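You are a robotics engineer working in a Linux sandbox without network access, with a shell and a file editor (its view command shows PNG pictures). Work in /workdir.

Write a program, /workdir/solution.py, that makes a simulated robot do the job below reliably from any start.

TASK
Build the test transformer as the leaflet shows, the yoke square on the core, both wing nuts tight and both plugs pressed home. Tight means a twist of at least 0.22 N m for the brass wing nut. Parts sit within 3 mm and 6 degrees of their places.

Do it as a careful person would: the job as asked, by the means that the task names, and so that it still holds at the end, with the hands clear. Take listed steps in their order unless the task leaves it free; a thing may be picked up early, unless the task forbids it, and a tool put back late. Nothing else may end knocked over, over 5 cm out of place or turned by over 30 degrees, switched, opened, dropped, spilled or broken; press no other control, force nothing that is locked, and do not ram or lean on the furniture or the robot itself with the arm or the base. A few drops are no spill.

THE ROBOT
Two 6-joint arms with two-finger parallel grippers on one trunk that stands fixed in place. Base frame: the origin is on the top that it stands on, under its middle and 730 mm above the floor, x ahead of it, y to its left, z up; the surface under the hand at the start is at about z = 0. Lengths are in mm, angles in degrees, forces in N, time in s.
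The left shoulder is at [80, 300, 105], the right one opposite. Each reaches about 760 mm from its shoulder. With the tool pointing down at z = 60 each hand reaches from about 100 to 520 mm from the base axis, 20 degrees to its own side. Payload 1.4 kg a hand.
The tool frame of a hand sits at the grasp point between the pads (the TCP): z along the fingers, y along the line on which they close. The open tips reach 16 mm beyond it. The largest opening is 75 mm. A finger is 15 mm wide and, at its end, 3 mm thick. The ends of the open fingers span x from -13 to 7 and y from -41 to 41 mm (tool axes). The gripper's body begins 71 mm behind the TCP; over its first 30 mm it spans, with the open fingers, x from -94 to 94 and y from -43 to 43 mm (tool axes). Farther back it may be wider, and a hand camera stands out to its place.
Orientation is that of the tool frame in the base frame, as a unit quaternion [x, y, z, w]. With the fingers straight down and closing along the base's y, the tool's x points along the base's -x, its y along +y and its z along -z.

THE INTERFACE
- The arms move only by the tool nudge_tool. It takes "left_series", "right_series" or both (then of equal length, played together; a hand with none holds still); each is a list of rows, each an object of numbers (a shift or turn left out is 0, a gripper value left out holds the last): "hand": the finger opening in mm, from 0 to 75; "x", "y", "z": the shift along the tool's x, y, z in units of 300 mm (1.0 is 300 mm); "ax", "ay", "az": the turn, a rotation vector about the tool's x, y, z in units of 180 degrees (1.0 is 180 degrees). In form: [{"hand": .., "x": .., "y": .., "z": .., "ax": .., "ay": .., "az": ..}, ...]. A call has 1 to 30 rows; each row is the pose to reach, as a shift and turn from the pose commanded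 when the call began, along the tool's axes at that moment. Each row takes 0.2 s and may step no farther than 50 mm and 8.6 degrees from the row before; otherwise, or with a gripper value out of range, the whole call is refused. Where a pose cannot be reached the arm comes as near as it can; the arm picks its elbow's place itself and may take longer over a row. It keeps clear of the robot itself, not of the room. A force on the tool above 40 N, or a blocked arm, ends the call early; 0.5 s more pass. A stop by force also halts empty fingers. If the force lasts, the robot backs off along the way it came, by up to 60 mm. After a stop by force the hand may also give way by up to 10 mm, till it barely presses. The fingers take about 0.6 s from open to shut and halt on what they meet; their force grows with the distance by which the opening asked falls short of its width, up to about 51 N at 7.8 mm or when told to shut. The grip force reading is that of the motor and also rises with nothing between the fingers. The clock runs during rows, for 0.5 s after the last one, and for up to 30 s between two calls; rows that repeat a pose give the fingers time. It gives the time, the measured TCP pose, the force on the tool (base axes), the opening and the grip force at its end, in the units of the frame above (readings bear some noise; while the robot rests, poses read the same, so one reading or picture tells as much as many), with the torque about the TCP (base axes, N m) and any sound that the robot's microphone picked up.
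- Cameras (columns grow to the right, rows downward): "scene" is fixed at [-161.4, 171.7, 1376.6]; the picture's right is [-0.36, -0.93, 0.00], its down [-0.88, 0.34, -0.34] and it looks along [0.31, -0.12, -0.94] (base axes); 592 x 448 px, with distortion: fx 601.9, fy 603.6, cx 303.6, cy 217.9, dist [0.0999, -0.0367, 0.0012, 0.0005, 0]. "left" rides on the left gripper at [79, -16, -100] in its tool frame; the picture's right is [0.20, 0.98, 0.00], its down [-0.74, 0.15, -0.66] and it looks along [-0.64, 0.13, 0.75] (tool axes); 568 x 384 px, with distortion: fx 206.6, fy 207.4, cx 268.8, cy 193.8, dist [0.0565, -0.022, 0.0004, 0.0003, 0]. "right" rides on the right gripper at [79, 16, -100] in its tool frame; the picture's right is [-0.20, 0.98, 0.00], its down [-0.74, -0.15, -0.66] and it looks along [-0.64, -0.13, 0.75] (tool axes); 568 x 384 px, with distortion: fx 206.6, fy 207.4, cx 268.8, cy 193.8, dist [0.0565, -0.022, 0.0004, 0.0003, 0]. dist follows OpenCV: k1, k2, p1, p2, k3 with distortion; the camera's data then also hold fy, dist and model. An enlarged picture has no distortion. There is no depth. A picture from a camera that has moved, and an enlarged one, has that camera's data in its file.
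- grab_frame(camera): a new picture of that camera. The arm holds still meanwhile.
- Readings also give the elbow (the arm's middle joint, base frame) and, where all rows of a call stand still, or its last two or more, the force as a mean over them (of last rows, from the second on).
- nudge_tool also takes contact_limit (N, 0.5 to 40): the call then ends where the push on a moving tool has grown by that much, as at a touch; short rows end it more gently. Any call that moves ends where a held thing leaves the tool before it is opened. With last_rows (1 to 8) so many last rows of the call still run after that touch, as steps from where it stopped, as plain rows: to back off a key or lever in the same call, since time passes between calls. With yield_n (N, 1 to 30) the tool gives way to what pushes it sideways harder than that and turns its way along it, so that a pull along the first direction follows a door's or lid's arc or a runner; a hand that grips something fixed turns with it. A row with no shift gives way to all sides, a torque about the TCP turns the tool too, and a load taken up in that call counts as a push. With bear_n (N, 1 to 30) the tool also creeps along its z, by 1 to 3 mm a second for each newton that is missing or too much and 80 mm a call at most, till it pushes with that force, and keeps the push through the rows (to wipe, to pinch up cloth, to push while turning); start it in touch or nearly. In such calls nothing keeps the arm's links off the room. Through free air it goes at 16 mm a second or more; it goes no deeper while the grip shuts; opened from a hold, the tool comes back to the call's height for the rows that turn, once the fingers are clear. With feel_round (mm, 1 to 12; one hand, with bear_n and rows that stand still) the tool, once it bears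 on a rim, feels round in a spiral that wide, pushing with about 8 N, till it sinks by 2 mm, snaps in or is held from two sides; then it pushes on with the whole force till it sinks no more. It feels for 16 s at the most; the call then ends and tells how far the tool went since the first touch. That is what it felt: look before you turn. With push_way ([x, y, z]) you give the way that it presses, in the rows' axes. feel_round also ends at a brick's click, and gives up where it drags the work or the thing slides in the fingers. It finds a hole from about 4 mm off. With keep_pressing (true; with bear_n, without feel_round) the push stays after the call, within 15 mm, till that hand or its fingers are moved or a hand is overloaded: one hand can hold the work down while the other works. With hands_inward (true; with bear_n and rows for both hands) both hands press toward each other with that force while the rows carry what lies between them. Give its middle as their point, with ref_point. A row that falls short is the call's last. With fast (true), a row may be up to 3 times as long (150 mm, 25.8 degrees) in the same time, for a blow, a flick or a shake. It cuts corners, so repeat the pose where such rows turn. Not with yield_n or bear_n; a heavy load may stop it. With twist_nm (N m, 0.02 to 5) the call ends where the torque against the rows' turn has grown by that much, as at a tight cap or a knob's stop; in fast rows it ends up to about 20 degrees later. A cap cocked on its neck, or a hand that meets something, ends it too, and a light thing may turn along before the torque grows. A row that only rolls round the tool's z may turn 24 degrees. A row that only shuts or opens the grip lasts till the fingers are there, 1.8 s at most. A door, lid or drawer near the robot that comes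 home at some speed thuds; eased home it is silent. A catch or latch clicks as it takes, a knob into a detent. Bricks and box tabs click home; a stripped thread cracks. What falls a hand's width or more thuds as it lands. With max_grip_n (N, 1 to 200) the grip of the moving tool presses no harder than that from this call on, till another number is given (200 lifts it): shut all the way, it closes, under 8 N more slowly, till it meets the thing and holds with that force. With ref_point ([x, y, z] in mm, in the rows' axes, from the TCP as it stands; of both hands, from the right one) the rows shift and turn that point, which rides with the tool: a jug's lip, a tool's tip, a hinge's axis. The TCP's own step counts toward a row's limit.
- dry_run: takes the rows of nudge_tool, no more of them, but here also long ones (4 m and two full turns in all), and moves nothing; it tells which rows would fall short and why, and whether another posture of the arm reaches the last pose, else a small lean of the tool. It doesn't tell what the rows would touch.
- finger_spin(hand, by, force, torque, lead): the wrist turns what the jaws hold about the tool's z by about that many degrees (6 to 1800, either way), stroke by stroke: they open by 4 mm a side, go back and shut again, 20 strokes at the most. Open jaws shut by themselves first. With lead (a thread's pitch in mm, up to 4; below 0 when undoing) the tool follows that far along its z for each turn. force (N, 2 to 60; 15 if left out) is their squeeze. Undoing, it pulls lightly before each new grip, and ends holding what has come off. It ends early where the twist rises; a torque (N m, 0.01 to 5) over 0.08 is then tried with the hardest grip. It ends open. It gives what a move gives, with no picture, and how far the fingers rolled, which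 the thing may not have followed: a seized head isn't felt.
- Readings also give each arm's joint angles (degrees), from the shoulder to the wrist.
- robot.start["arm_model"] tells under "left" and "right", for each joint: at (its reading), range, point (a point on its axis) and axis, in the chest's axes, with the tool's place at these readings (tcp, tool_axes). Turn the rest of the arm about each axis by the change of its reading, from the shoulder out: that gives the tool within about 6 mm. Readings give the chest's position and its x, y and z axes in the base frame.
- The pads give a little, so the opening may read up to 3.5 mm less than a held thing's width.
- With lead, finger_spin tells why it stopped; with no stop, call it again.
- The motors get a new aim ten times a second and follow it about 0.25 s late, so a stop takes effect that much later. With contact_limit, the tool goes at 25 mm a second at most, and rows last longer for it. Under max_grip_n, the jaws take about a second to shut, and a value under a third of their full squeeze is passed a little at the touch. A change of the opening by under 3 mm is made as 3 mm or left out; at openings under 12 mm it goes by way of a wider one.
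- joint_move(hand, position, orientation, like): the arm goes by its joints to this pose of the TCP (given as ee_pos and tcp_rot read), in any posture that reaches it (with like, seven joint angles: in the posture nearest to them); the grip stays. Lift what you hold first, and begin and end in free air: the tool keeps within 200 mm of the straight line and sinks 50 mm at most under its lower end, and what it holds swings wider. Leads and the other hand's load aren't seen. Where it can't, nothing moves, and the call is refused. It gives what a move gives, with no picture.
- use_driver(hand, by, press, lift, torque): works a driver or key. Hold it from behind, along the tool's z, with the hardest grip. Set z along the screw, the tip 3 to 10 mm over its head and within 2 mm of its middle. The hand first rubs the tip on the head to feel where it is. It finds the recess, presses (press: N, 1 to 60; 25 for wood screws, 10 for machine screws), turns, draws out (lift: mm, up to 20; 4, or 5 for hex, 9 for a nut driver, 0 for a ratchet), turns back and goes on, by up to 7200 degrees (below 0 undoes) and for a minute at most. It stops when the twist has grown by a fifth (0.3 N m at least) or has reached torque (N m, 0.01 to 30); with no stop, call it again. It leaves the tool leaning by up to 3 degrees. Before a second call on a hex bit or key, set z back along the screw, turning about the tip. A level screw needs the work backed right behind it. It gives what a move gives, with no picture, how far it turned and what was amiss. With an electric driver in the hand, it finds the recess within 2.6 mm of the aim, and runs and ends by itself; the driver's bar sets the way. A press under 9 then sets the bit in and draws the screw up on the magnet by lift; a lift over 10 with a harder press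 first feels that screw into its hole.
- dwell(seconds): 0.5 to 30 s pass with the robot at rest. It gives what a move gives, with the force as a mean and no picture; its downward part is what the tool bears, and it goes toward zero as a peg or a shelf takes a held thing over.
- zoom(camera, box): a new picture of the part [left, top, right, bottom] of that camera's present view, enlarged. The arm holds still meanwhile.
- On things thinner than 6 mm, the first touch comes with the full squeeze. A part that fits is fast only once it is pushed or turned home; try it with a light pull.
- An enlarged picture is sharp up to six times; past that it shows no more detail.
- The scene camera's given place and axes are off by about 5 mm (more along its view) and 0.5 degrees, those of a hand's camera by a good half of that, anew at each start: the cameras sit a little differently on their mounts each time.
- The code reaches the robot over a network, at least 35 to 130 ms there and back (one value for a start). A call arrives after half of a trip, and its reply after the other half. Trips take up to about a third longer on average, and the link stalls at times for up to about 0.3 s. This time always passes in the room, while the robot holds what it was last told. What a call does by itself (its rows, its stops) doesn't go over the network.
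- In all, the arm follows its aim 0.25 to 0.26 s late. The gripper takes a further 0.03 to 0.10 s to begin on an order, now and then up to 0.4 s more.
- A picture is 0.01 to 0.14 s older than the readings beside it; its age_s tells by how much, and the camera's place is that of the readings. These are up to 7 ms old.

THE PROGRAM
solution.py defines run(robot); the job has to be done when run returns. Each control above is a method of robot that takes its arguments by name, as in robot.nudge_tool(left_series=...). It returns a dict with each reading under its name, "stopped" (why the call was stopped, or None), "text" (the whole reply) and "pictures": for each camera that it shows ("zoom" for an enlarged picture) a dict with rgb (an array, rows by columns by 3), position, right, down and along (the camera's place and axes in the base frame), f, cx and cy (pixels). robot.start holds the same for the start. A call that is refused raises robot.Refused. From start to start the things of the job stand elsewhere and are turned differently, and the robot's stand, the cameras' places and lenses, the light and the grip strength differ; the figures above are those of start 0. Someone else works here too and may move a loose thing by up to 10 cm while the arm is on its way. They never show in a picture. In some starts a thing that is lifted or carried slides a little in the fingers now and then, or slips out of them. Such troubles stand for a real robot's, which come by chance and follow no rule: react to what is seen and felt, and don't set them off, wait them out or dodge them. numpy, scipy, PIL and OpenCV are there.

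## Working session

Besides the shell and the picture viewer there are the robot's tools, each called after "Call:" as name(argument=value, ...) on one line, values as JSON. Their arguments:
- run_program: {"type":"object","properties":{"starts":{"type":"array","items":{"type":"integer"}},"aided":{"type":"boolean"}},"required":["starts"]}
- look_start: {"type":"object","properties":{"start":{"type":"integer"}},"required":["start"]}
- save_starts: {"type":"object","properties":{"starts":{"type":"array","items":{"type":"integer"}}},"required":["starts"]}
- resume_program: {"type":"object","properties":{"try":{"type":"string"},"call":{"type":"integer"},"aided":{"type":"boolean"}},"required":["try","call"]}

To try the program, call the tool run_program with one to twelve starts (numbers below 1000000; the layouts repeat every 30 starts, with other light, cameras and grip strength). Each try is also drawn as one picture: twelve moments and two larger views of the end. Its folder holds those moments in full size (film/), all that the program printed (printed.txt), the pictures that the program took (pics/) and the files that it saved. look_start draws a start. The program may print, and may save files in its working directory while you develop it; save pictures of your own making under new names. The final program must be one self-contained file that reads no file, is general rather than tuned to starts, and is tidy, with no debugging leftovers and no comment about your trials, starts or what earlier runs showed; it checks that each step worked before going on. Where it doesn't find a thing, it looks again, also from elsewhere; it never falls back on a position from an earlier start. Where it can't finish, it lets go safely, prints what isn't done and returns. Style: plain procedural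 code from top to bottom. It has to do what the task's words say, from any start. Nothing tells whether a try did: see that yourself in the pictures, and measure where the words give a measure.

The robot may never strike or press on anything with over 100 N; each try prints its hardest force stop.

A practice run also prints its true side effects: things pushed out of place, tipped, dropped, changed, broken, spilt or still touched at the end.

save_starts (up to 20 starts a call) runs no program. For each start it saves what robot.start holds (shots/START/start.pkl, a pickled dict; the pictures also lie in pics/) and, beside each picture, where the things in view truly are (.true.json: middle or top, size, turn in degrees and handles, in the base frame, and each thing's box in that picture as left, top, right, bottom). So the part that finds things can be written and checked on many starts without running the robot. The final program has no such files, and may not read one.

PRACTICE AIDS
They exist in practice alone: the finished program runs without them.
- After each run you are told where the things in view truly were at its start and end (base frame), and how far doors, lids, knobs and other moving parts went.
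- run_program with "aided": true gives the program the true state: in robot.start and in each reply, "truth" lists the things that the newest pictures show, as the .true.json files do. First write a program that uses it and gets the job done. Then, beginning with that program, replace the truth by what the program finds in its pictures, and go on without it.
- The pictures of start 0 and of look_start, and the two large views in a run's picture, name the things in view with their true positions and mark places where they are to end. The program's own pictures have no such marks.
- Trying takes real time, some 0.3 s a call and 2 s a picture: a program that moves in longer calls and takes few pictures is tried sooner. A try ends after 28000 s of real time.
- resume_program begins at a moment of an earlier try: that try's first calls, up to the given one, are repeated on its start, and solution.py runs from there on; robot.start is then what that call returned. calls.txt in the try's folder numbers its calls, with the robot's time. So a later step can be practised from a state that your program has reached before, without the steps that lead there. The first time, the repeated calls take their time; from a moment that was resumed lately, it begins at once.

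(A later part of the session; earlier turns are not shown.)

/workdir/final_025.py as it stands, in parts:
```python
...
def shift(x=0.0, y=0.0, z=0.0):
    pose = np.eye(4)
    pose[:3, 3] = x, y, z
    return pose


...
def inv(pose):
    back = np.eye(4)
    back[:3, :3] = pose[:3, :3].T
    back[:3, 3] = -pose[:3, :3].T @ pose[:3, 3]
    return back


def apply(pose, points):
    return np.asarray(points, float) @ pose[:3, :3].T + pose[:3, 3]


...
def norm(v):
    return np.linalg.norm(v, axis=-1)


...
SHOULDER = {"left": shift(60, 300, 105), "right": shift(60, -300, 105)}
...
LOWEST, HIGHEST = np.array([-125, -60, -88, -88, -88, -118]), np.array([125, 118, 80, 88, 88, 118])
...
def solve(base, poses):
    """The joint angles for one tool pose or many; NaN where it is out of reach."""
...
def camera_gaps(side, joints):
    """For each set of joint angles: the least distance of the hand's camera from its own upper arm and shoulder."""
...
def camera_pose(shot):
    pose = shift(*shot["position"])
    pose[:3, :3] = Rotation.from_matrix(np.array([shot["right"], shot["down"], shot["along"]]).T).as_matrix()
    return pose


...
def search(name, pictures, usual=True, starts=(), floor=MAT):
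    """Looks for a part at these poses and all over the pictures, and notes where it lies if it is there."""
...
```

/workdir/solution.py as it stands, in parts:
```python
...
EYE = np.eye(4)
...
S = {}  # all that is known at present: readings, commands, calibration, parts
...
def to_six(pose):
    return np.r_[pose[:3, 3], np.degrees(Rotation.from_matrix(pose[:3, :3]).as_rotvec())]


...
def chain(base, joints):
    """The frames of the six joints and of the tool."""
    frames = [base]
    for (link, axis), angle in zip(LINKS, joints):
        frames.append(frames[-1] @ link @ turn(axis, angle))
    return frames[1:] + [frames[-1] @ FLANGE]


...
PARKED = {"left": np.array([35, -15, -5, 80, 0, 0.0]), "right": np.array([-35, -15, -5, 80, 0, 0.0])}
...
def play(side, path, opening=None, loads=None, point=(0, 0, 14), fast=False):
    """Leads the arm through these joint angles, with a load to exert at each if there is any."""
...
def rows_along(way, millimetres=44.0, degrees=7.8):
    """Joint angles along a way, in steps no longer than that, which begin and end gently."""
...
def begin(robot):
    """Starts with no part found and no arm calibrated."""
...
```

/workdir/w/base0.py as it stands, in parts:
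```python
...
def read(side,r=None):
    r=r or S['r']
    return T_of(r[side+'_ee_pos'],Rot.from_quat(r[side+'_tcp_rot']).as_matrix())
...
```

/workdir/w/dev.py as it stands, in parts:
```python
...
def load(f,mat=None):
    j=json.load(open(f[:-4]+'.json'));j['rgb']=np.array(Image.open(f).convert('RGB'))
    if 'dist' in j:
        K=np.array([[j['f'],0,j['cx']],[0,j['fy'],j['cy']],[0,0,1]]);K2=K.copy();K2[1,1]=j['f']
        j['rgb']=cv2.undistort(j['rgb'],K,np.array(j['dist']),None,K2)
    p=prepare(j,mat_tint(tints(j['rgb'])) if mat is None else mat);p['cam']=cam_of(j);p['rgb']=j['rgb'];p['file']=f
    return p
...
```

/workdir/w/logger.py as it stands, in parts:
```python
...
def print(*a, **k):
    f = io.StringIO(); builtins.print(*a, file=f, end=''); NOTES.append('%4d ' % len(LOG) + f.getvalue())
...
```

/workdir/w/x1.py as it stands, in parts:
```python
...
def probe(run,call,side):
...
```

View /workdir/w/b.png

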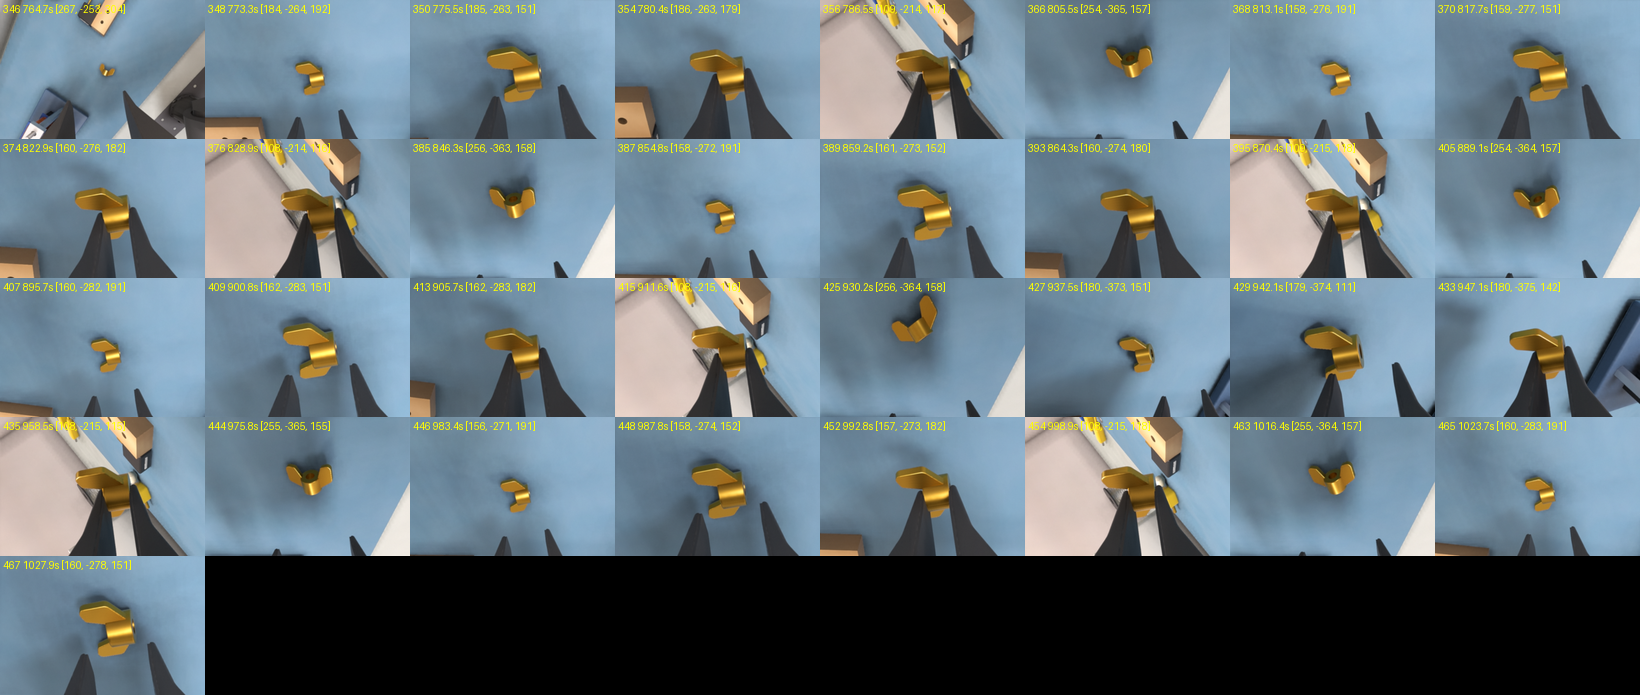

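View /workdir/w/a.png

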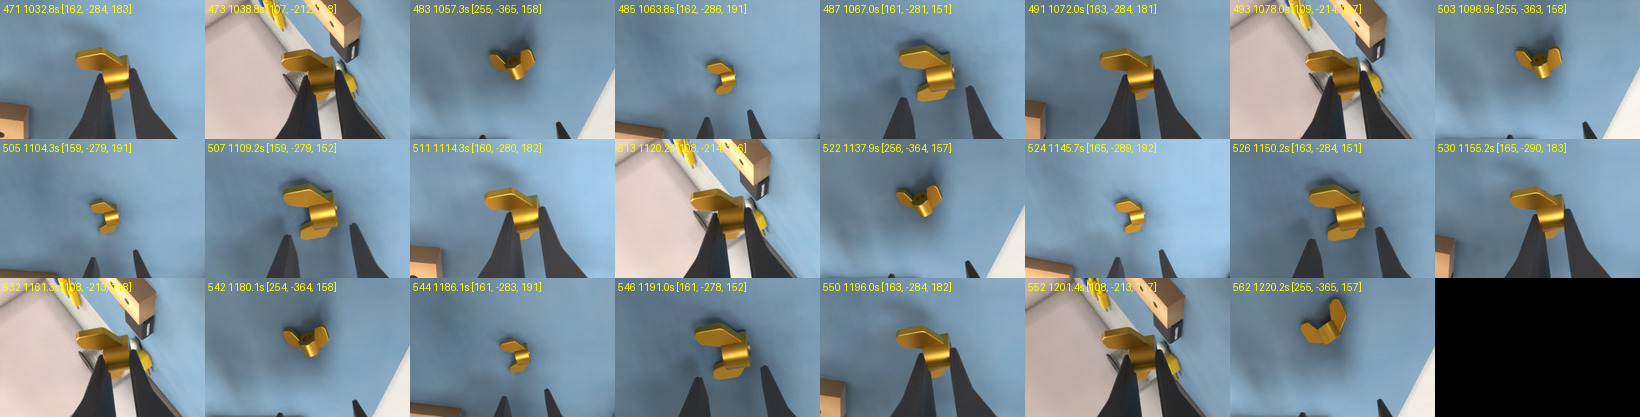

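```bash
cd /workdir; cat > w/poses.py <<'EOF'
# poses.py RUN first last: tool poses and joints at the zooms
import sys,glob,json,numpy as np
exec(open('/workdir/final_025.py').read())
np.set_printoptions(precision=1,suppress=True,linewidth=170)
def mount(s):
    M=shift(79,-16*s,-100);M[:3,:3]=Rotation.from_matrix(np.array([[.2*s,.98,0],[-.74,.15*s,-.66],[-.64,.13*s,.75]]).T).as_matrix();return M
def zooms(run):
    calls=[l.split() for l in open('runs/%s/calls.txt'%run) if l.split()[3]=='zoom']
    fs=sorted(glob.glob('runs/%s/pics/*_zoom.json'%run),key=lambda f:int(f.split('/')[-1].split('_')[0]))
    return [(int(c[0]),f) for c,f in zip(calls,fs)]
if __name__=='__main__':
  for c,f in zooms(sys.argv[1]):
    if int(sys.argv[2])<=c<=int(sys.argv[3]):
        C=camera_pose(json.load(open(f)))
        for side,s in(('left',1),('right',-1)):
            T=C@inv(mount(s));q=solve(SHOULDER[side],T)
            if np.isfinite(q).all() and (q>LOWEST-4).all() and (q<HIGHEST+4).all(): print(c,side,T[:3,3],'z',T[:3,2]*100,'q',q,'camgap %.0f'%camera_gaps(side,q[None])[0])
EOF
python3 w/poses.py 025_start227 415 436; python3 w/poses.py 025_start228 354 366;  python3 w/poses.py 025_start228 552 562
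```

```text
417 left [308.9  40.9 182.4] z [ 36.2  -3.3 -93.2] q [-47.8  12.4 -12.8  74.3  14.2 -45.9] camgap 183
420 right [ 359.9 -438.2   83.5] z [  -0.1   -1.3 -100. ] q [-18.   18.    3.2  68.6  -0.7 -56.3] camgap 163
422 right [ 361.7 -438.3   47.3] z [ -2.3  -2.8 -99.9] q [-17.4  20.8   8.1  61.9  -1.9 -55.8] camgap 169
426 right [ 362.7 -439.4   72.7] z [ -2.8  -2.7 -99.9] q [-17.5  20.1   3.2  67.8  -2.  -55.9] camgap 164
428 right [ 259.1 -208.    84.2] z [   1.    -1.1 -100. ] q [ 14.3 -14.9  36.7  67.8  -0.8 105.7] camgap 211
354 right [ 266.  -259.7   79.3] z [  -0.    -1.4 -100. ] q [12.2 -2.8 27.8 65.2 -0.8 -2.6] camgap 42
356 left [ 230.4 -246.9   92.3] z [ 54.  -69.4 -47.6] q [-74.3  27.6  12.2  -9.4  19.4 -70.3] camgap 369
356 right [ 230.4 -246.8   92.2] z [ 54.  -69.4 -47.6] q [ 58.9   6.5  38.1  78.9 -55.2  46.5] camgap 8
366 right [ 236.2 -256.6   90. ] z [ -9.6  32.6 -94.1] q [  9.  -19.2  37.3  74.6  19.7 -99.6] camgap 133
552 left [ 229.7 -247.    93. ] z [ 53.  -71.  -46.3] q [-74.1  27.3  13.4 -11.5  18.3 -70.5] camgap 368
552 right [ 229.7 -246.9   92.8] z [ 53.  -71.  -46.4] q [ 58.9   8.   37.4  80.4 -55.2  47.7] camgap 9
562 right [ 236.9 -257.3   90.3] z [ -9.7  32.5 -94.1] q [   8.8  -18.9   37.1   74.7   19.6 -100. ] camgap 135
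```

View /workdir/runs/025_start227/film/11_916s.png

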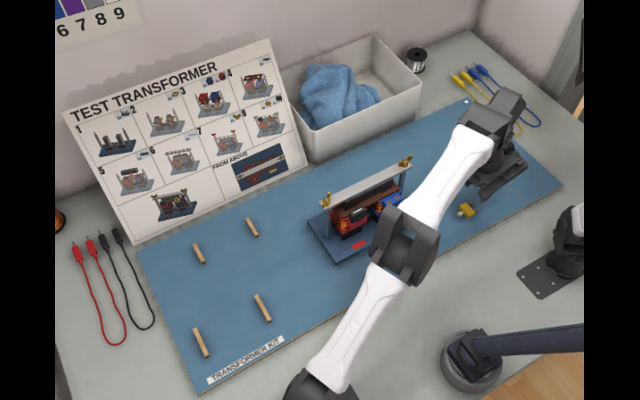

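```bash
cd /workdir; cat > w/probe.py <<'EOF'
import pickle
def run(robot):
    begin(robot); side='right'
    play(side, rows_along([S[side]["joints"], np.r_[S[side]["joints"][0], PARKED[side][1:]], PARKED[side]]))
    hover=np.array([58.9,6.5,38.1,78.9,-55.2,46.5])
    def dry(qs):
        back=inv(chain(EYE,S[side]["aim"])[6])
        rows=[dict(zip(("x","y","z","ax","ay","az"),(to_six(back@chain(EYE,q)[6])/(300,300,300,180,180,180)).tolist())) for q in qs]
        return robot.dry_run(right_series=rows)["text"]
    T=chain(SHOULDER[side],hover)[6]
    down=[solve(SHOULDER[side],shift(0,0,-d)@T) for d in range(4,64,4)]
    qs=list(np.linspace(S[side]["aim"],hover,15)[1:])+down
    print(np.round(camera_gaps(side,np.array(qs)),0)); print(np.round(down[-1],1))
    print(dry(qs)[-1500:])
    rng=np.random.default_rng(0); out=[]
    while len(out)<260:
        q=rng.uniform(LOWEST+4,HIGHEST-4); q[0]=rng.uniform(-80,80); T=chain(SHOULDER[side],q)[6]
        if not(15<T[2,3]<200 and T[2,2]<-.15 and T[0,3]>140 and T[1,3]<-60 and -12<camera_gaps(side,q[None])[0]<45): continue
        qs=list(np.linspace(S[side]["aim"],q,25)[1:])
        try: out.append((qs,dry(qs)))
        except robot.Refused as e: out.append((qs,'REFUSED '+str(e)))
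    pickle.dump(out,open('probe.pkl','wb'))
EOF
cat final_025.py w/probe.py > solution.py
```

```text
(no output)
```

Call:
run_program(starts=[228], aided=true)

```text
start 228: the program ran to its end; ended at 34 s after 262 calls; force stops 0; side effects: none; picture: runs/026_start228/film.png
truly, at the start (base frame, mm): fibre spacer middle [220.0, 125.0, 14.0], turned -90.0 degrees; red coil middle [293.0, 134.0, 35.0], turned 7.0 degrees; blue coil middle [335.0, -261.0, 35.0], turned -157.0 degrees; insulating plate middle [230.0, 285.0, 25.0], turned -90.0 degrees; iron yoke middle [330.0, 285.0, 23.0], turned -86.0 degrees; clamp bar middle [405.0, 220.0, 26.0], turned -90.0 degrees; brass wing nut middle [220.0, -281.0, 18.0], turned 83.0 degrees; brass wing nut middle [236.0, -377.0, 18.0], turned -93.0 degrees; bridging plug middle [352.0, -335.0, 17.0], turned 179.0 degrees; lamp plug middle [432.0, -328.0, 17.0], turned -61.0 degrees; black measuring lead middle [411.0, 422.0, 2.0]; red measuring lead middle [411.0, 475.0, 2.0]; transformer leaflet middle [595.0, 178.0, 133.0], turned -90.0 degrees; washing basket middle [593.0, -190.0, 60.0], turned -90.0 degrees; blue antistatic t-shirt middle [585.0, -167.0, 49.0], its own corners (two of the hem, then the upper outer ends) [[493.0, -176.0, 10.0], [595.0, -148.0, 7.0], [504.0, -296.0, 17.0], [517.0, -108.0, 6.0]], the middle of its top edge [693.0, -199.0, 10.0], 12% lying open; red test plug middle [542.0, 461.0, 7.0], turned -90.0 degrees
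truly, at the end (base frame, mm): fibre spacer middle [220.0, 125.0, 14.0], turned -90.0 degrees; red coil middle [293.0, 134.0, 35.0], turned 7.0 degrees; fibre spacer middle [242.0, -204.0, 14.0], turned 71.0 degrees; blue coil middle [335.0, -261.0, 35.0], turned -157.0 degrees; insulating plate middle [230.0, 285.0, 25.0], turned -90.0 degrees; iron yoke middle [330.0, 285.0, 23.0], turned -86.0 degrees; clamp bar middle [405.0, 220.0, 26.0], turned -90.0 degrees; brass wing nut middle [220.0, -281.0, 18.0], turned 83.0 degrees; brass wing nut middle [236.0, -377.0, 18.0], turned -93.0 degrees; bridging plug middle [352.0, -335.0, 17.0], turned 179.0 degrees; lamp plug middle [432.0, -328.0, 17.0], turned -61.0 degrees; black measuring lead middle [411.0, 422.0, 2.0]; red measuring lead middle [411.0, 475.0, 2.0]; transformer leaflet middle [595.0, 178.0, 133.0], turned -90.0 degrees; red test plug middle [542.0, 461.0, 7.0], turned -90.0 degrees; red test plug middle [542.0, 489.0, 7.0], turned -90.0 degrees
[81. 78. 76. 73. 70. 66. 62. 57. 51. 44. 36. 28. 18.  8.  8.  9.  9. 10.
 10. 11. 12. 12. 14. 15. 16. 18. 20. 22. 24.]
[ 58.9  15.6  44.1  63.8 -55.2  46.5]
right hand would fall short: row 27, 28, 29 (row 27: the arm would meet the robot's body; short by 7.0 mm and 0.0 degrees; no clear posture reaches the last pose from here; it does with the tool turned by [-11.0, -1.0, -10.0] degrees about the base axes)
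```

```bash
cd /workdir; cp final_025.py solution.py
```

```text
(no output)
```

```bash
cd /workdir; cat > w/pfit.py <<'EOF'
import pickle,re,collections,numpy as np
exec(open('/workdir/final_025.py').read())
np.set_printoptions(precision=0,suppress=True,linewidth=170)
out=pickle.load(open('runs/026_start228/probe.pkl','rb'))
print(collections.Counter(re.sub(r'[-\d.,\[\]]+','',t)[:110].replace('  ',' ').replace('  ',' ').replace('  ',' ') .split('(row')[-1][:50] for _,t in out).most_common(6))
bad=[];good=[]
for qs,t in out:
    m=re.search(r'\(row (\d+): ([^;]*); short by ([\d.]+)',t)
    k=int(m[1])-1 if m else len(qs)
    good+=qs[:k]
    if m: bad.append((qs[k-1],qs[k],m[2],float(m[3])))
good=np.array(good);print(len(good),len(bad))
pickle.dump((good,bad),open('w/probe2.pkl','wb'))
for a,b,why,d in sorted(bad,key=lambda r:-camera_gaps('right',r[1][None])[0])[:40]:
    T=chain(SHOULDER['right'],b)[6];c=apply(T,(86,18,-107))-SHOULDER['right'][:3,3]*(1,1,0)
    print('gap %3.0f>%3.0f'%(camera_gaps('right',a[None])[0],camera_gaps('right',b[None])[0]),why[-12:],d,'cam',c,'r %.0f'%norm(c[:2]),'tcp',T[:3,3],'q',b)
g=camera_gaps('right',good);print(np.sort(g)[:20])
EOF
python3 w/pfit.py
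```

```text
[('every row is in reach', 203), (" : the arm would meet the robot's body; short by m", 57)]
6059 57
gap  45> 45 robot's body 10.0 cam [102.   7. 181.] r 102 tcp [ 169. -378.   72.] q [-75. -40.  57.  63.  23.  32.]
gap  47> 44 robot's body 6.0 cam [ 20. 123.  75.] r 125 tcp [ 181. -271.   75.] q [ 62. -26.  54.  82. -47. 101.]
gap  44> 42 robot's body 13.0 cam [-11. 114.  53.] r 114 tcp [ 182. -170.   19.] q [ 79.   1.  49.  53. -45.  45.]
gap  41> 38 robot's body 13.0 cam [ 45. 100.  40.] r 110 tcp [ 236. -165.   71.] q [ 73. -37.  69.  19. -56.  21.]
gap  38> 37 robot's body 11.0 cam [ -6. 100. 147.] r 101 tcp [ 165. -203.   65.] q [ 13. -53.  62.  56.  17.  33.]
gap  42> 36 robot's body 4.0 cam [-47. -96. 144.] r 107 tcp [ 143. -376.  101.] q [-70. -43.  47.  82.  33. -87.]
gap  37> 35 robot's body 10.0 cam [ 46. -90. 145.] r 101 tcp [ 190. -304.   76.] q [ -2. -46.  53.  66.  13. -61.]
gap  43> 33 robot's body 5.0 cam [ 33. 100.  41.] r 105 tcp [ 178. -309.   55.] q [ 49.   2.  51.  83. -48.  97.]
gap  33> 31 robot's body 2.0 cam [127.  54. 191.] r 138 tcp [ 244. -313.   84.] q [ 59.  21.  63.  64. -67. -39.]
gap  32> 31 robot's body 3.0 cam [43. 95. 59.] r 105 tcp [ 214. -286.   70.] q [ 52. -18.  54.  71. -56.  77.]
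gap  30> 30 robot's body 7.0 cam [  -7. -104.   63.] r 104 tcp [ 187. -373.   51.] q [-70. -19.  54.  69.  48. -89.]
gap  27> 28 robot's body 12.0 cam [ 63. -50. 211.] r 80 tcp [ 162. -292.   92.] q [ 40. -30.  47.  78. -11. -39.]
gap  24> 24 robot's body 7.0 cam [ 42. -90.  63.] r 99 tcp [ 224. -452.   44.] q [-75. -15.  57.  32.  53. -30.]
gap  17> 16 robot's body 5.0 cam [110.   1. 159.] r 110 tcp [ 167. -230.   39.] q [-45.  28.  61.  61.  44.  15.]
gap  14> 14 robot's body 12.0 cam [ 20. -81. 142.] r 83 tcp [ 148. -334.   32.] q [-14. -21.  54.  66.   7. -46.]
gap  12> 13 robot's body 14.0 cam [ 60. -65.  73.] r 88 tcp [ 174. -239.   60.] q [-16. -34.  58.  73.  47. -89.]
gap  14> 13 robot's body 4.0 cam [ 67. -46. 135.] r 81 tcp [ 165. -247.   46.] q [ 28. -33.  55.  63.  10. -48.]
gap  14> 12 robot's body 4.0 cam [ 98. -12. 133.] r 99 tcp [ 201. -244.   20.] q [-58.  38.  67.  44.  59.  15.]
gap  12>  9 robot's body 5.0 cam [ 80. -14. 110.] r 81 tcp [ 229. -410.   67.] q [-80. -33.  71.  25.  58.  14.]
gap  11>  9 robot's body 4.0 cam [ 50.  47. 239.] r 68 tcp [ 207. -220.  145.] q [-52. -25.  73.  76.  78.  13.]
gap   5>  5 robot's body 6.0 cam [ 77. -19. 103.] r 79 tcp [ 160. -440.   39.] q [-73. -43.  65.  40.  14.  17.]
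gap   5>  4 robot's body 8.0 cam [ 37. -67. 111.] r 77 tcp [ 222. -422.   85.] q [  3. -43.  67.  33. -45. -25.]
gap   4>  4 robot's body 4.0 cam [19. 74. 67.] r 76 tcp [ 203. -269.   24.] q [ 22. -53.  69.  44. -16.  30.]
gap   5>  2 robot's body 3.0 cam [  9. -68. 151.] r 69 tcp [ 145. -479.  117.] q [ -8. -21.  67.  37. -76. -25.]
gap   3>  1 robot's body 6.0 cam [ 32.  51. 200.] r 60 tcp [ 154. -252.   77.] q [-16. -23.  51.  73.  24.   9.]
gap   3>  1 robot's body 4.0 cam [ 76.   7. 117.] r 76 tcp [ 224. -227.   34.] q [ 56. -23.  60.  41. -29. -23.]
gap   3>  1 robot's body 6.0 cam [52. 51. 32.] r 73 tcp [ 146. -125.   84.] q [ 10. -25.  68.  46.  81. -62.]
gap   4>  1 robot's body 14.0 cam [ 34.  66. 111.] r 74 tcp [ 182. -154.   41.] q [  2. -14.  65.  33.  57.   4.]
gap   1>  0 robot's body 9.0 cam [ 86.  27. 173.] r 90 tcp [ 159. -301.   38.] q [ 59.  14.  53.  70. -24. -25.]
gap   3>  0 robot's body 6.0 cam [ 66. -30. 101.] r 72 tcp [ 264. -342.   95.] q [ 40. -24.  71.  19. -74. -22.]
gap   4> -1 robot's body 3.0 cam [ 69. -31. 102.] r 76 tcp [ 232. -373.   19.] q [-74.   7.  62.  34.  62.  -2.]
gap   1> -1 robot's body 5.0 cam [ 71. -18. 119.] r 73 tcp [ 204. -229.   42.] q [ 38. -36.  58.  48.  -3. -33.]
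gap  -0> -2 robot's body 4.0 cam [-10.  76.  96.] r 77 tcp [ 182. -235.   54.] q [ 54. -41.  59.  58. -31.  39.]
gap   5> -2 robot's body 4.0 cam [ 46. -53.  65.] r 70 tcp [ 216. -435.   49.] q [ 12.  -0.  72.  11. -77. -14.]
gap  -2> -2 robot's body 4.0 cam [ 82.  -6. 102.] r 82 tcp [ 218. -410.  153.] q [ 17. -41.  55.  56. -73.  38.]
gap   1> -2 robot's body 3.0 cam [ 70.   6. 120.] r 70 tcp [ 206. -380.   43.] q [-53. -35.  60.  45.  22.  10.]
gap   1> -4 robot's body 4.0 cam [54. 42. 75.] r 68 tcp [ 227. -183.   47.] q [-16.  -1.  67.  25.  76. -11.]
gap  -2> -4 robot's body 4.0 cam [59. 45. 97.] r 74 tcp [ 185. -359.   34.] q [ -6. -31.  58.  53. -23.  30.]
gap  -1> -5 robot's body 8.0 cam [ 48. -11. 170.] r 50 tcp [ 199. -234.  100.] q [ 55. -40.  50.  61. -22. -19.]
gap  -2> -5 robot's body 14.0 cam [ 31.  52. 199.] r 60 tcp [ 164. -313.  101.] q [-58. -43.  51.  77.  28.   5.]
[-12. -12. -11. -11. -10.  -9.  -9.  -9.  -8.  -8.  -8.  -7.  -7.  -7.  -7.  -7.  -6.  -6.  -6.  -6.]
```

```bash
cd /workdir; ls; wc -l src/*; cat src/00_head.py src/30_arm.py src/40_room.py
```

```text
final_022.py
final_025.py
mk.sh
pics
runs
shots
solution.py
src
src_009
src_011
src_012
src_013
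src_015
src_018
src_021
src_022
start0
w
   107 src/00_head.py
   124 src/10_shapes.py
    28 src/15_parts.py
   134 src/20_fit.py
   174 src/25_paint.py
   141 src/30_arm.py
   161 src/40_room.py
   160 src/50_move.py
    87 src/60_look.py
   314 src/65_find.py
   218 src/70_grips.py
   428 src/75_handle.py
   203 src/80_nuts.py
   118 src/90_build.py
  2397 total
"""Builds the test transformer of the leaflet with two arms and their hand cameras.

Every part is a small solid model whose edges are fitted to enlarged pictures. The
fits also calibrate the arms, whose readings are off by degrees, and guide each part
onto its place. Lengths are in mm, angles in degrees, poses are 4 x 4 matrices.
"""
from contextlib import suppress
from functools import lru_cache

import cv2
import numpy as np
from scipy.spatial import ConvexHull
from scipy.spatial.transform import Rotation

cv2.setNumThreads(1)
EYE = np.eye(4)
SIDES = ("left", "right")
S = {}  # all that is known at present: readings, commands, calibration, parts


# ---------------------------------------------------------------- poses

def shift(x=0.0, y=0.0, z=0.0):
    pose = np.eye(4)
    pose[:3, 3] = x, y, z
    return pose


def turn(axis, degrees):
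    i, j = {"x": (1, 2), "y": (2, 0), "z": (0, 1)}[axis]
    pose = np.eye(4)
    pose[i, i] = pose[j, j] = np.cos(np.radians(degrees))
    pose[j, i] = np.sin(np.radians(degrees))
    pose[i, j] = -pose[j, i]
    return pose


def inv(pose):
    back = np.eye(4)
    back[:3, :3] = pose[:3, :3].T
    back[:3, 3] = -pose[:3, :3].T @ pose[:3, 3]
    return back


def apply(pose, points):
    return np.asarray(points, float) @ pose[:3, :3].T + pose[:3, 3]


def from_six(six):
    """The pose of a shift and a rotation vector."""
    pose = shift(*six[:3])
    pose[:3, :3] = cv2.Rodrigues(np.radians(np.asarray(six[3:], float)))[0]
    return pose


def to_six(pose):
    return np.r_[pose[:3, 3], np.degrees(Rotation.from_matrix(pose[:3, :3]).as_rotvec())]


def carry(pose):
    """The matrix that takes a small shift and turn from a pose's own frame into the outer one."""
    x, y, z = np.radians(pose[:3, 3])
    matrix = np.kron(np.eye(2), pose[:3, :3])
    matrix[:3, 3:] = np.array([[0, -z, y], [z, 0, -x], [-y, x, 0]]) @ pose[:3, :3]
    return matrix


def spread(*deviations):
    return np.diag(np.square(deviations, dtype=float))


def between(a, b, share):
    return a @ from_six(share * to_six(inv(a) @ b))


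def apart(a, b):
    """How far two poses are from each other: (mm, degrees)."""
    six = to_six(inv(a) @ b)
    return norm(six[:3]), norm(six[3:])


def miss_of(pose, place):
    """The shift and the turn, along the base's axes, that take a place to a pose."""
    return np.r_[(pose - place)[:3, 3], to_six(pose @ inv(place))[3:]]


def moved(pose, six):
    """A pose shifted, and turned about its own origin, along the base's axes."""
    return shift(*pose[:3, 3]) @ from_six(six) @ shift(*-pose[:3, 3]) @ pose


def norm(v):
    return np.linalg.norm(v, axis=-1)


def unit(v):
    return v / np.maximum(norm(v), 1e-9)[..., None]


def wrap(degrees, period=360.0):
    return (degrees + period / 2) % period - period / 2


def bearing(v):
    return np.degrees(np.arctan2(v[1], v[0]))


# ---------------------------------------------------------------- the arms' kinematics

SHOULDER = {"left": shift(60, 300, 105), "right": shift(60, -300, 105)}
LINKS = [(shift(), "z"), (shift(20), "y"), (shift(0, 0, 264), "y"), (shift(245, 0, 60), "y"),
         (shift(74), "z"), (shift(35.3), "x")]
FLANGE = shift(131, 0, -44) @ turn("y", 90)
LOWEST, HIGHEST = np.array([-125, -60, -88, -88, -88, -118]), np.array([125, 118, 80, 88, 88, 118])
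DOWN = turn("y", 180)


def chain(base, joints):
    """The frames of the six joints and of the tool."""
    frames = [base]
    for (link, axis), angle in zip(LINKS, joints):
        frames.append(frames[-1] @ link @ turn(axis, angle))
    return frames[1:] + [frames[-1] @ FLANGE]


def solve(base, poses):
    """The joint angles for one tool pose or many; NaN where it is out of reach."""
    wrist = inv(base) @ poses @ inv(LINKS[5][0] @ FLANGE)
    x, y, z = wrist[..., 0, 3], wrist[..., 1, 3], wrist[..., 2, 3]
    yaw = np.arctan2(y, x)
    ahead = np.cos(yaw) * wrist[..., 0, 0] + np.sin(yaw) * wrist[..., 1, 0]
    across = [np.cos(yaw) * wrist[..., 1, k] - np.sin(yaw) * wrist[..., 0, k] for k in range(3)]
    pitch = np.arctan2(-wrist[..., 2, 0], ahead)
    out, up = np.hypot(x, y) - 20 - 74 * np.cos(pitch), z + 74 * np.sin(pitch)
    span = np.hypot(out, up)
    with np.errstate(invalid="ignore"):
        upper = np.arctan2(out, up) - np.arccos((264 ** 2 + span ** 2 - 245 ** 2 - 60 ** 2) / (2 * 264 * span))
    fore = np.arctan2(60, 245) - np.arctan2(up - 264 * np.cos(upper), out - 264 * np.sin(upper))
    return np.degrees(np.stack([yaw, upper, fore - upper, pitch - fore, np.arcsin(np.clip(across[0], -1, 1)),
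                                np.arctan2(-across[2], across[1])], -1))


def pointing(heading, tilt=0.0, lean=0.0):
    """A tool that points down, tilted toward this heading, which is away from its camera."""
    return turn("z", heading) @ turn("y", -tilt) @ turn("x", lean) @ DOWN


# ---------------------------------------------------------------- calibration
# The unknowns: for each arm the error of its base (6), its joints (6) and its tool (6),
# and then the x, y and turn of the board, whose origin is where the stand first stood.

FIRST = {"left": 0, "right": 18}
ARM_DOUBT = [7, 4, 3, 0.5, 0.9, 0.5] + [0.5, 0.7, 0.7, 2.5, 2, 2] + [2, 2, 2, 0.4, 0.4, 0.4]
READING_DOUBT = spread(0.5, 0.5, 0.5, 0.15, 0.15, 0.15)


def true_chain(side, joints):
    error = S["errors"][FIRST[side]:]
    frames = chain(SHOULDER[side] @ from_six(error[:6]), joints + error[6:12])
    return frames[:6] + [frames[6] @ from_six(error[12:18])]


def tool_at(side, joints=None):
    """Where the tool truly is at these readings of the joints, or at the present ones."""
    return true_chain(side, S[side]["joints"] if joints is None else joints)[6]


def camera_at(side, joints=None):
    return tool_at(side, joints) @ S[side]["mount"]


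def joints_for(side, poses):
    """The readings at which the tool truly has these poses."""
    error = S["errors"][FIRST[side]:]
    return solve(SHOULDER[side] @ from_six(error[:6]), poses @ inv(from_six(error[12:18]))) - error[6:12]


def limits(side):
    """The readings between which the joints stay off their stops, whatever their true angles are."""
    error = S["errors"][FIRST[side] + 6:FIRST[side] + 12]
    return LOWEST - np.minimum(error - 1, 0), HIGHEST - np.maximum(error + 1, 0)


def leeway(side, joints):
    """The degrees left to the nearest joint limit."""
    low, high = limits(side)
    return np.nan_to_num(np.minimum(joints - low, high - joints).min(-1), nan=-99)


def board_pose():
    return shift(*S["errors"][36:38]) @ turn("z", S["errors"][38])


def stand_pose():
    return board_pose() @ S["stand"]


def error_slopes(side, joints, pose):
    """How a thing that the camera sees at this pose seems to move, in its own frame, with the unknowns."""
    frames, back, first = true_chain(side, joints), inv(pose), FIRST[side]
    slopes = np.zeros((6, 39))
    slopes[:, first:first + 6] = carry(back @ SHOULDER[side])
    for k, (_, axis) in enumerate(LINKS):
        slopes[:, first + 6 + k] = carry(back @ frames[k])[:, 3 + "xyz".index(axis)]
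    slopes[:, first + 12:first + 18] = carry(back @ frames[6])
    return slopes


def reading_doubt(side, joints, pose):
    lever = carry(inv(pose) @ camera_at(side, joints))
    return lever @ READING_DOUBT @ lever.T


def sight_doubt(side, joints, pose):
    """How unsure it is where a thing of the stand's frame shows to the camera."""
    slopes = error_slopes(side, joints, pose)
    slopes[:, 36:] = -carry(inv(pose) @ board_pose())[:, [0, 1, 5]]
    return slopes @ S["error doubt"] @ slopes.T + reading_doubt(side, joints, pose)


def calibrate():
    """Fits the unknowns to all sightings: of the stand, and of things that lie level on the mat."""
    stiffness, before = np.linalg.inv(spread(*ARM_DOUBT, *ARM_DOUBT, 1e4, 1e4, 30)), board_pose()
    for _ in range(3):
        matrix, pull = stiffness.copy(), -stiffness @ S["errors"]
        for side, joints, seen, doubt, height in S["sightings"]:
            pose = camera_at(side, joints) @ seen
            slopes, doubt = error_slopes(side, joints, pose), doubt + reading_doubt(side, joints, pose)
            if height is None:
                miss, rows = to_six(inv(board_pose()) @ pose), slice(0, 6)
                slopes[[0, 1, 5], [36, 37, 38]] = -1
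            else:
                miss, rows = to_six(inv(level(pose, height)) @ pose), slice(2, 5)
            slopes, miss, weight = slopes[rows], miss[rows], np.linalg.inv(doubt[rows, rows])
            weight /= 1 + miss @ weight @ miss / 30 * (len(S["sightings"]) > 8)
            matrix += slopes.T @ weight @ slopes
            pull -= slopes.T @ weight @ miss
        S["error doubt"] = np.linalg.inv(matrix)
        S["errors"] = S["errors"] + S["error doubt"] @ pull
    for part in S["parts"].values():
        if part["pose"] is not None:
            part["pose"] = board_pose() @ inv(before) @ part["pose"]


def level(pose, height):
    return shift(*pose[:2, 3], height) @ turn("z", bearing(pose[:2, 0]))


# ---------------------------------------------------------------- keeping clear of things

# A finger from its tip on: z, the x of its back edge, its thickness.
FINGER = np.array([(16, -5, 3), (-12, -29, 9.5), (-32, -49, 16), (-45, -75, 21), (-52, -93, 23), (-60, -93, 24)])
# Round the stand: the table, the board, and the strip behind it with the basket and the leaflet.
ROOM = model(fill=[("any", block((-900, 900), (-900, 900), (-90, 0))), ("any", block((-145, 185), (-440, 440), (-90, MAT))),
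                   *[("any", block((x, 900), (-900, 900), (0, z))) for x, z in ((193, 124), (240, 175), (300, 280))]])
ANYWHERE = model(fill=[("any", block((-130, 190), (-260, 260), (0, 170)))])  # the stand, while its place isn't known
TRUNK = model(fill=[("any", block((-40, 40), (-40, 40), (0, 800)))]
              + [("any", block((15, 105), (y - 50, y + 50), (0, 150))) for y in (-300, 300)])
FOREARM = model(fill=[("any", block((-40, 290), (-45, 45), (-40, 110)))])
WRIST = model(fill=[("any", block((-35, 110), (-40, 40), (-40, 95)))])
HAND = model(fill=[("any", block((-95, 100), (-65, 65), (-250, 16)))])
# The middles of balls that cover an arm, as steps (ahead + 1j * up) along its forearm, its wrist and its hand.
ARM_BALLS = np.array([(x + 40j, 0, 0) for x in (0, 60, 120, 180)]
                     + [(245 + 60j, *steps) for steps in ((0, 0), (74, 0), (74 + 56j, 0), (74, 35))])
# Changes of the shoulder, the elbow and the wrist that raise the hand.
DETOURS = [(0, 0, 0), (-4, 0, 0), (-8, 0, 0), (-14, 0, 0), (-14, 8, 0), (-22, 0, 0), (-24, 14, 0), (-32, 0, 0), (-36, 14, 0),
           (-45, 5, 0), (0, -12, 12), (0, -25, 25), (-10, -30, 40), (0, -15, 0), (0, -30, 0), (0, -25, -20)]


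@lru_cache(maxsize=None)
def hand_model(opening):
    """The hand as it hides things from the cameras."""
    solids = [block((-94, 10), (-43, 43), (-85, -57)), block((-80, -8), (-36, 36), (-200, -85))]
    for s in (1, -1):
        for rows in zip(FINGER, FINGER[1:]):
            solids.append(np.array([(x, s * (opening / 2 + y), z) for z, back, thick in rows
                                    for x in (back, 6.5) for y in (0, thick)]))
    return model(fill=[("any", p) for p in solids])


@lru_cache(maxsize=None)
def hand_balls(side, opening):
    """Balls (x, y, z, radius) that cover the hand, with more to spare the farther they are from the tips."""
    balls = []
    for z in (16, 13, 9, 4, -2, -9, -17, -26, -35, -44, -52, -60):
        back, thick = (np.interp(-z, -FINGER[:, 0], FINGER[:, k]) for k in (1, 2))
        spare = 0.04 * (16 - z)
        balls += [(x, s * (opening / 2 + y), z, spare) for s in (1, -1) for y in (spare, thick)
                  for x in np.linspace(back, 6, 3 + int((16 - z) / 9))]
    balls += [(x, y, -71, 17) for x in np.linspace(-80, -4, 6) for y in np.linspace(-30, 30, 5)]
    balls += [(-44, 0, z, 36) for z in (-100, -125, -150)]
    camera = np.array([86, -18 if side == "left" else 18, -107])
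    balls += [(*p, 11) for p in np.linspace((-15, 0, -125), camera, 10)] + [(*camera, 24)]
    return np.array(balls, float)


def held_balls(shape, grip):
    """Points on a held part, in the tool's frame."""
    edges = shape["edges"]
    points = edges[::max(1, len(edges) // 150), :3]
    return np.c_[apply(grip, points), np.zeros(len(points))]


def other_side(side):
    return "right" if side == "left" else "left"


def things_around(but=None):
    """The room, and then all things in it but one, as obstacles: (model, the inverse of its pose)."""
    return [(ROOM, inv(board_pose()))] + [(part["shape"], inv(part["pose"])) for name, part in S["parts"].items()
                                          if part["pose"] is not None and name != but]


def arm_obstacles(side):
    frames = true_chain(side, S[side]["joints"])
    return [(FOREARM, inv(frames[2])), (WRIST, inv(frames[3])), (HAND, inv(frames[6]))]


def obstacles(side):
    """All that an arm has to keep clear of."""
    return things_around() + arm_obstacles(other_side(side))


def gaps(balls, poses, things, most=25.0):
    """For each pose: the least distance between balls in its frame and these obstacles."""
    least = np.full(len(poses), float(most))
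    for shape, back in things:
        local = back @ poses
        points = balls[:, :3] @ local[:, :3, :3].transpose(0, 2, 1) + local[:, None, :3, 3]
        reach = balls[:, 3:] + most
        pose, ball = np.nonzero(((points > shape["corners"][0] - reach) & (points < shape["corners"][-1] + reach)).all(-1))
        if len(pose):
            beyond = np.abs(points[pose, ball][:, None] - shape["middles"]) - shape["halves"]
            distance = norm(np.maximum(beyond, 0)) + np.minimum(beyond.max(-1), 0)
            np.minimum.at(least, pose, distance.min(1) - balls[ball, 3])
    return least


def gap(balls, pose, things):
    return gaps(balls, pose[None], things)[0]


def link_gaps(side, joints, things):
    """For each set of joint angles: the least distance of the forearm and the wrist from the obstacles and the trunk."""
    yaw, upper, elbow, wrist, aside, _ = np.radians(joints).T[..., None]
    on_forearm, on_wrist, on_hand = ARM_BALLS.T
    plane = 20 + (264j + (on_forearm + (on_wrist + on_hand * np.cos(aside)) * np.exp(-1j * wrist))
                  * np.exp(-1j * elbow)) * np.exp(-1j * upper)
    ground = (plane.real + 1j * on_hand * np.sin(aside)) * np.exp(1j * yaw)
    poses = np.tile(EYE, (plane.size, 1, 1))
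    poses[:, :3, 3] = apply(SHOULDER[side], np.stack([ground.real, ground.imag, plane.imag], -1)).reshape(-1, 3)
    least = gaps(np.array([(0, 0, 0, 46.0)]), poses, things + [(TRUNK, EYE)]).reshape(plane.shape).min(1)
    return np.minimum(least, camera_gaps(side, joints))


def camera_gaps(side, joints):
    """For each set of joint angles: the least distance of the hand's camera from its own upper arm and shoulder."""
    _, upper, elbow, wrist, aside, roll = np.radians(joints).T
    off = -18 if side == "left" else 18
    y, z = off * np.cos(roll) + 130 * np.sin(roll), off * np.sin(roll) - 130 * np.cos(roll)
    beyond, across = 74 + 59 * np.cos(aside) - y * np.sin(aside), 59 * np.sin(aside) + y * np.cos(aside)
    plane = 264j + (245 + 60j + (beyond + 1j * z) * np.exp(-1j * wrist)) * np.exp(-1j * elbow)
    from_arm = np.hypot(np.abs(plane - 1j * np.clip(plane.imag, 0, 264)), across) - 42
    plane = 20 + plane * np.exp(-1j * upper)
    return np.minimum(from_arm, np.hypot(np.abs(plane - 1j * np.minimum(plane.imag, 0)), across) - 48) - 24


def arm_gap(side, joints, balls, things):
    return min(gap(balls, tool_at(side, joints), things), link_gaps(side, joints[None], things)[0])


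def moving_balls(side, opening=None):
    """The hand with what it holds."""
    arm = S[side]
    balls = hand_balls(side, round(arm["opening"] if opening is None else opening))
    if arm["holds"]:
        balls = np.vstack([balls, held_balls(S["parts"][arm["holds"]]["shape"], arm["grip"])])
    return balls


def strides(a, b, millimetres, degrees):
    """How many steps of that size the tool needs between two sets of joint angles."""
    poses = [chain(EYE, q)[6] for q in np.linspace(a, b, 7)]
    return 6 * max((np.array(apart(p, q)) / (millimetres, degrees)).max() for p, q in zip(poses, poses[1:]))


def find_way(side, goal, opening, margin):
    """Joint angles to pass on a free way to the goal: straight, or by as small a detour as will do."""
    start, balls, things = S[side]["joints"], moving_balls(side, opening), obstacles(side)
    spare = [min(margin, arm_gap(side, q, balls, things) - 1.5) for q in (start, goal)]
    known = {}

    def free(a, b):
        if (key := (*a, *b)) not in known:
            count = int(strides(a, b, 14, 5)) + 2
            first, last = (s if q is end else margin for s, q, end in zip(spare, (a, b), (start, goal)))
            known[key] = all(arm_gap(side, a + (b - a) * k / count, balls, things)
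                             >= min(margin, first + 2 * k - 2, last + 2 * (count - k) - 2)
                             for k in sorted(range(1, count + 1), key=lambda k: k % 4))
        return known[key]

    for pair in sorted(((a, b) for a in DETOURS for b in DETOURS), key=lambda pair: np.abs(pair).sum()):
        vias = [np.clip(q + (0, *detour, 0, 0), *limits(side)) for q, detour in zip((start, goal), pair) if any(detour)]
        way = [start, *vias, goal]
        if all(free(a, b) for a, b in zip(way, way[1:])):
            return way[1:]
    return None
```

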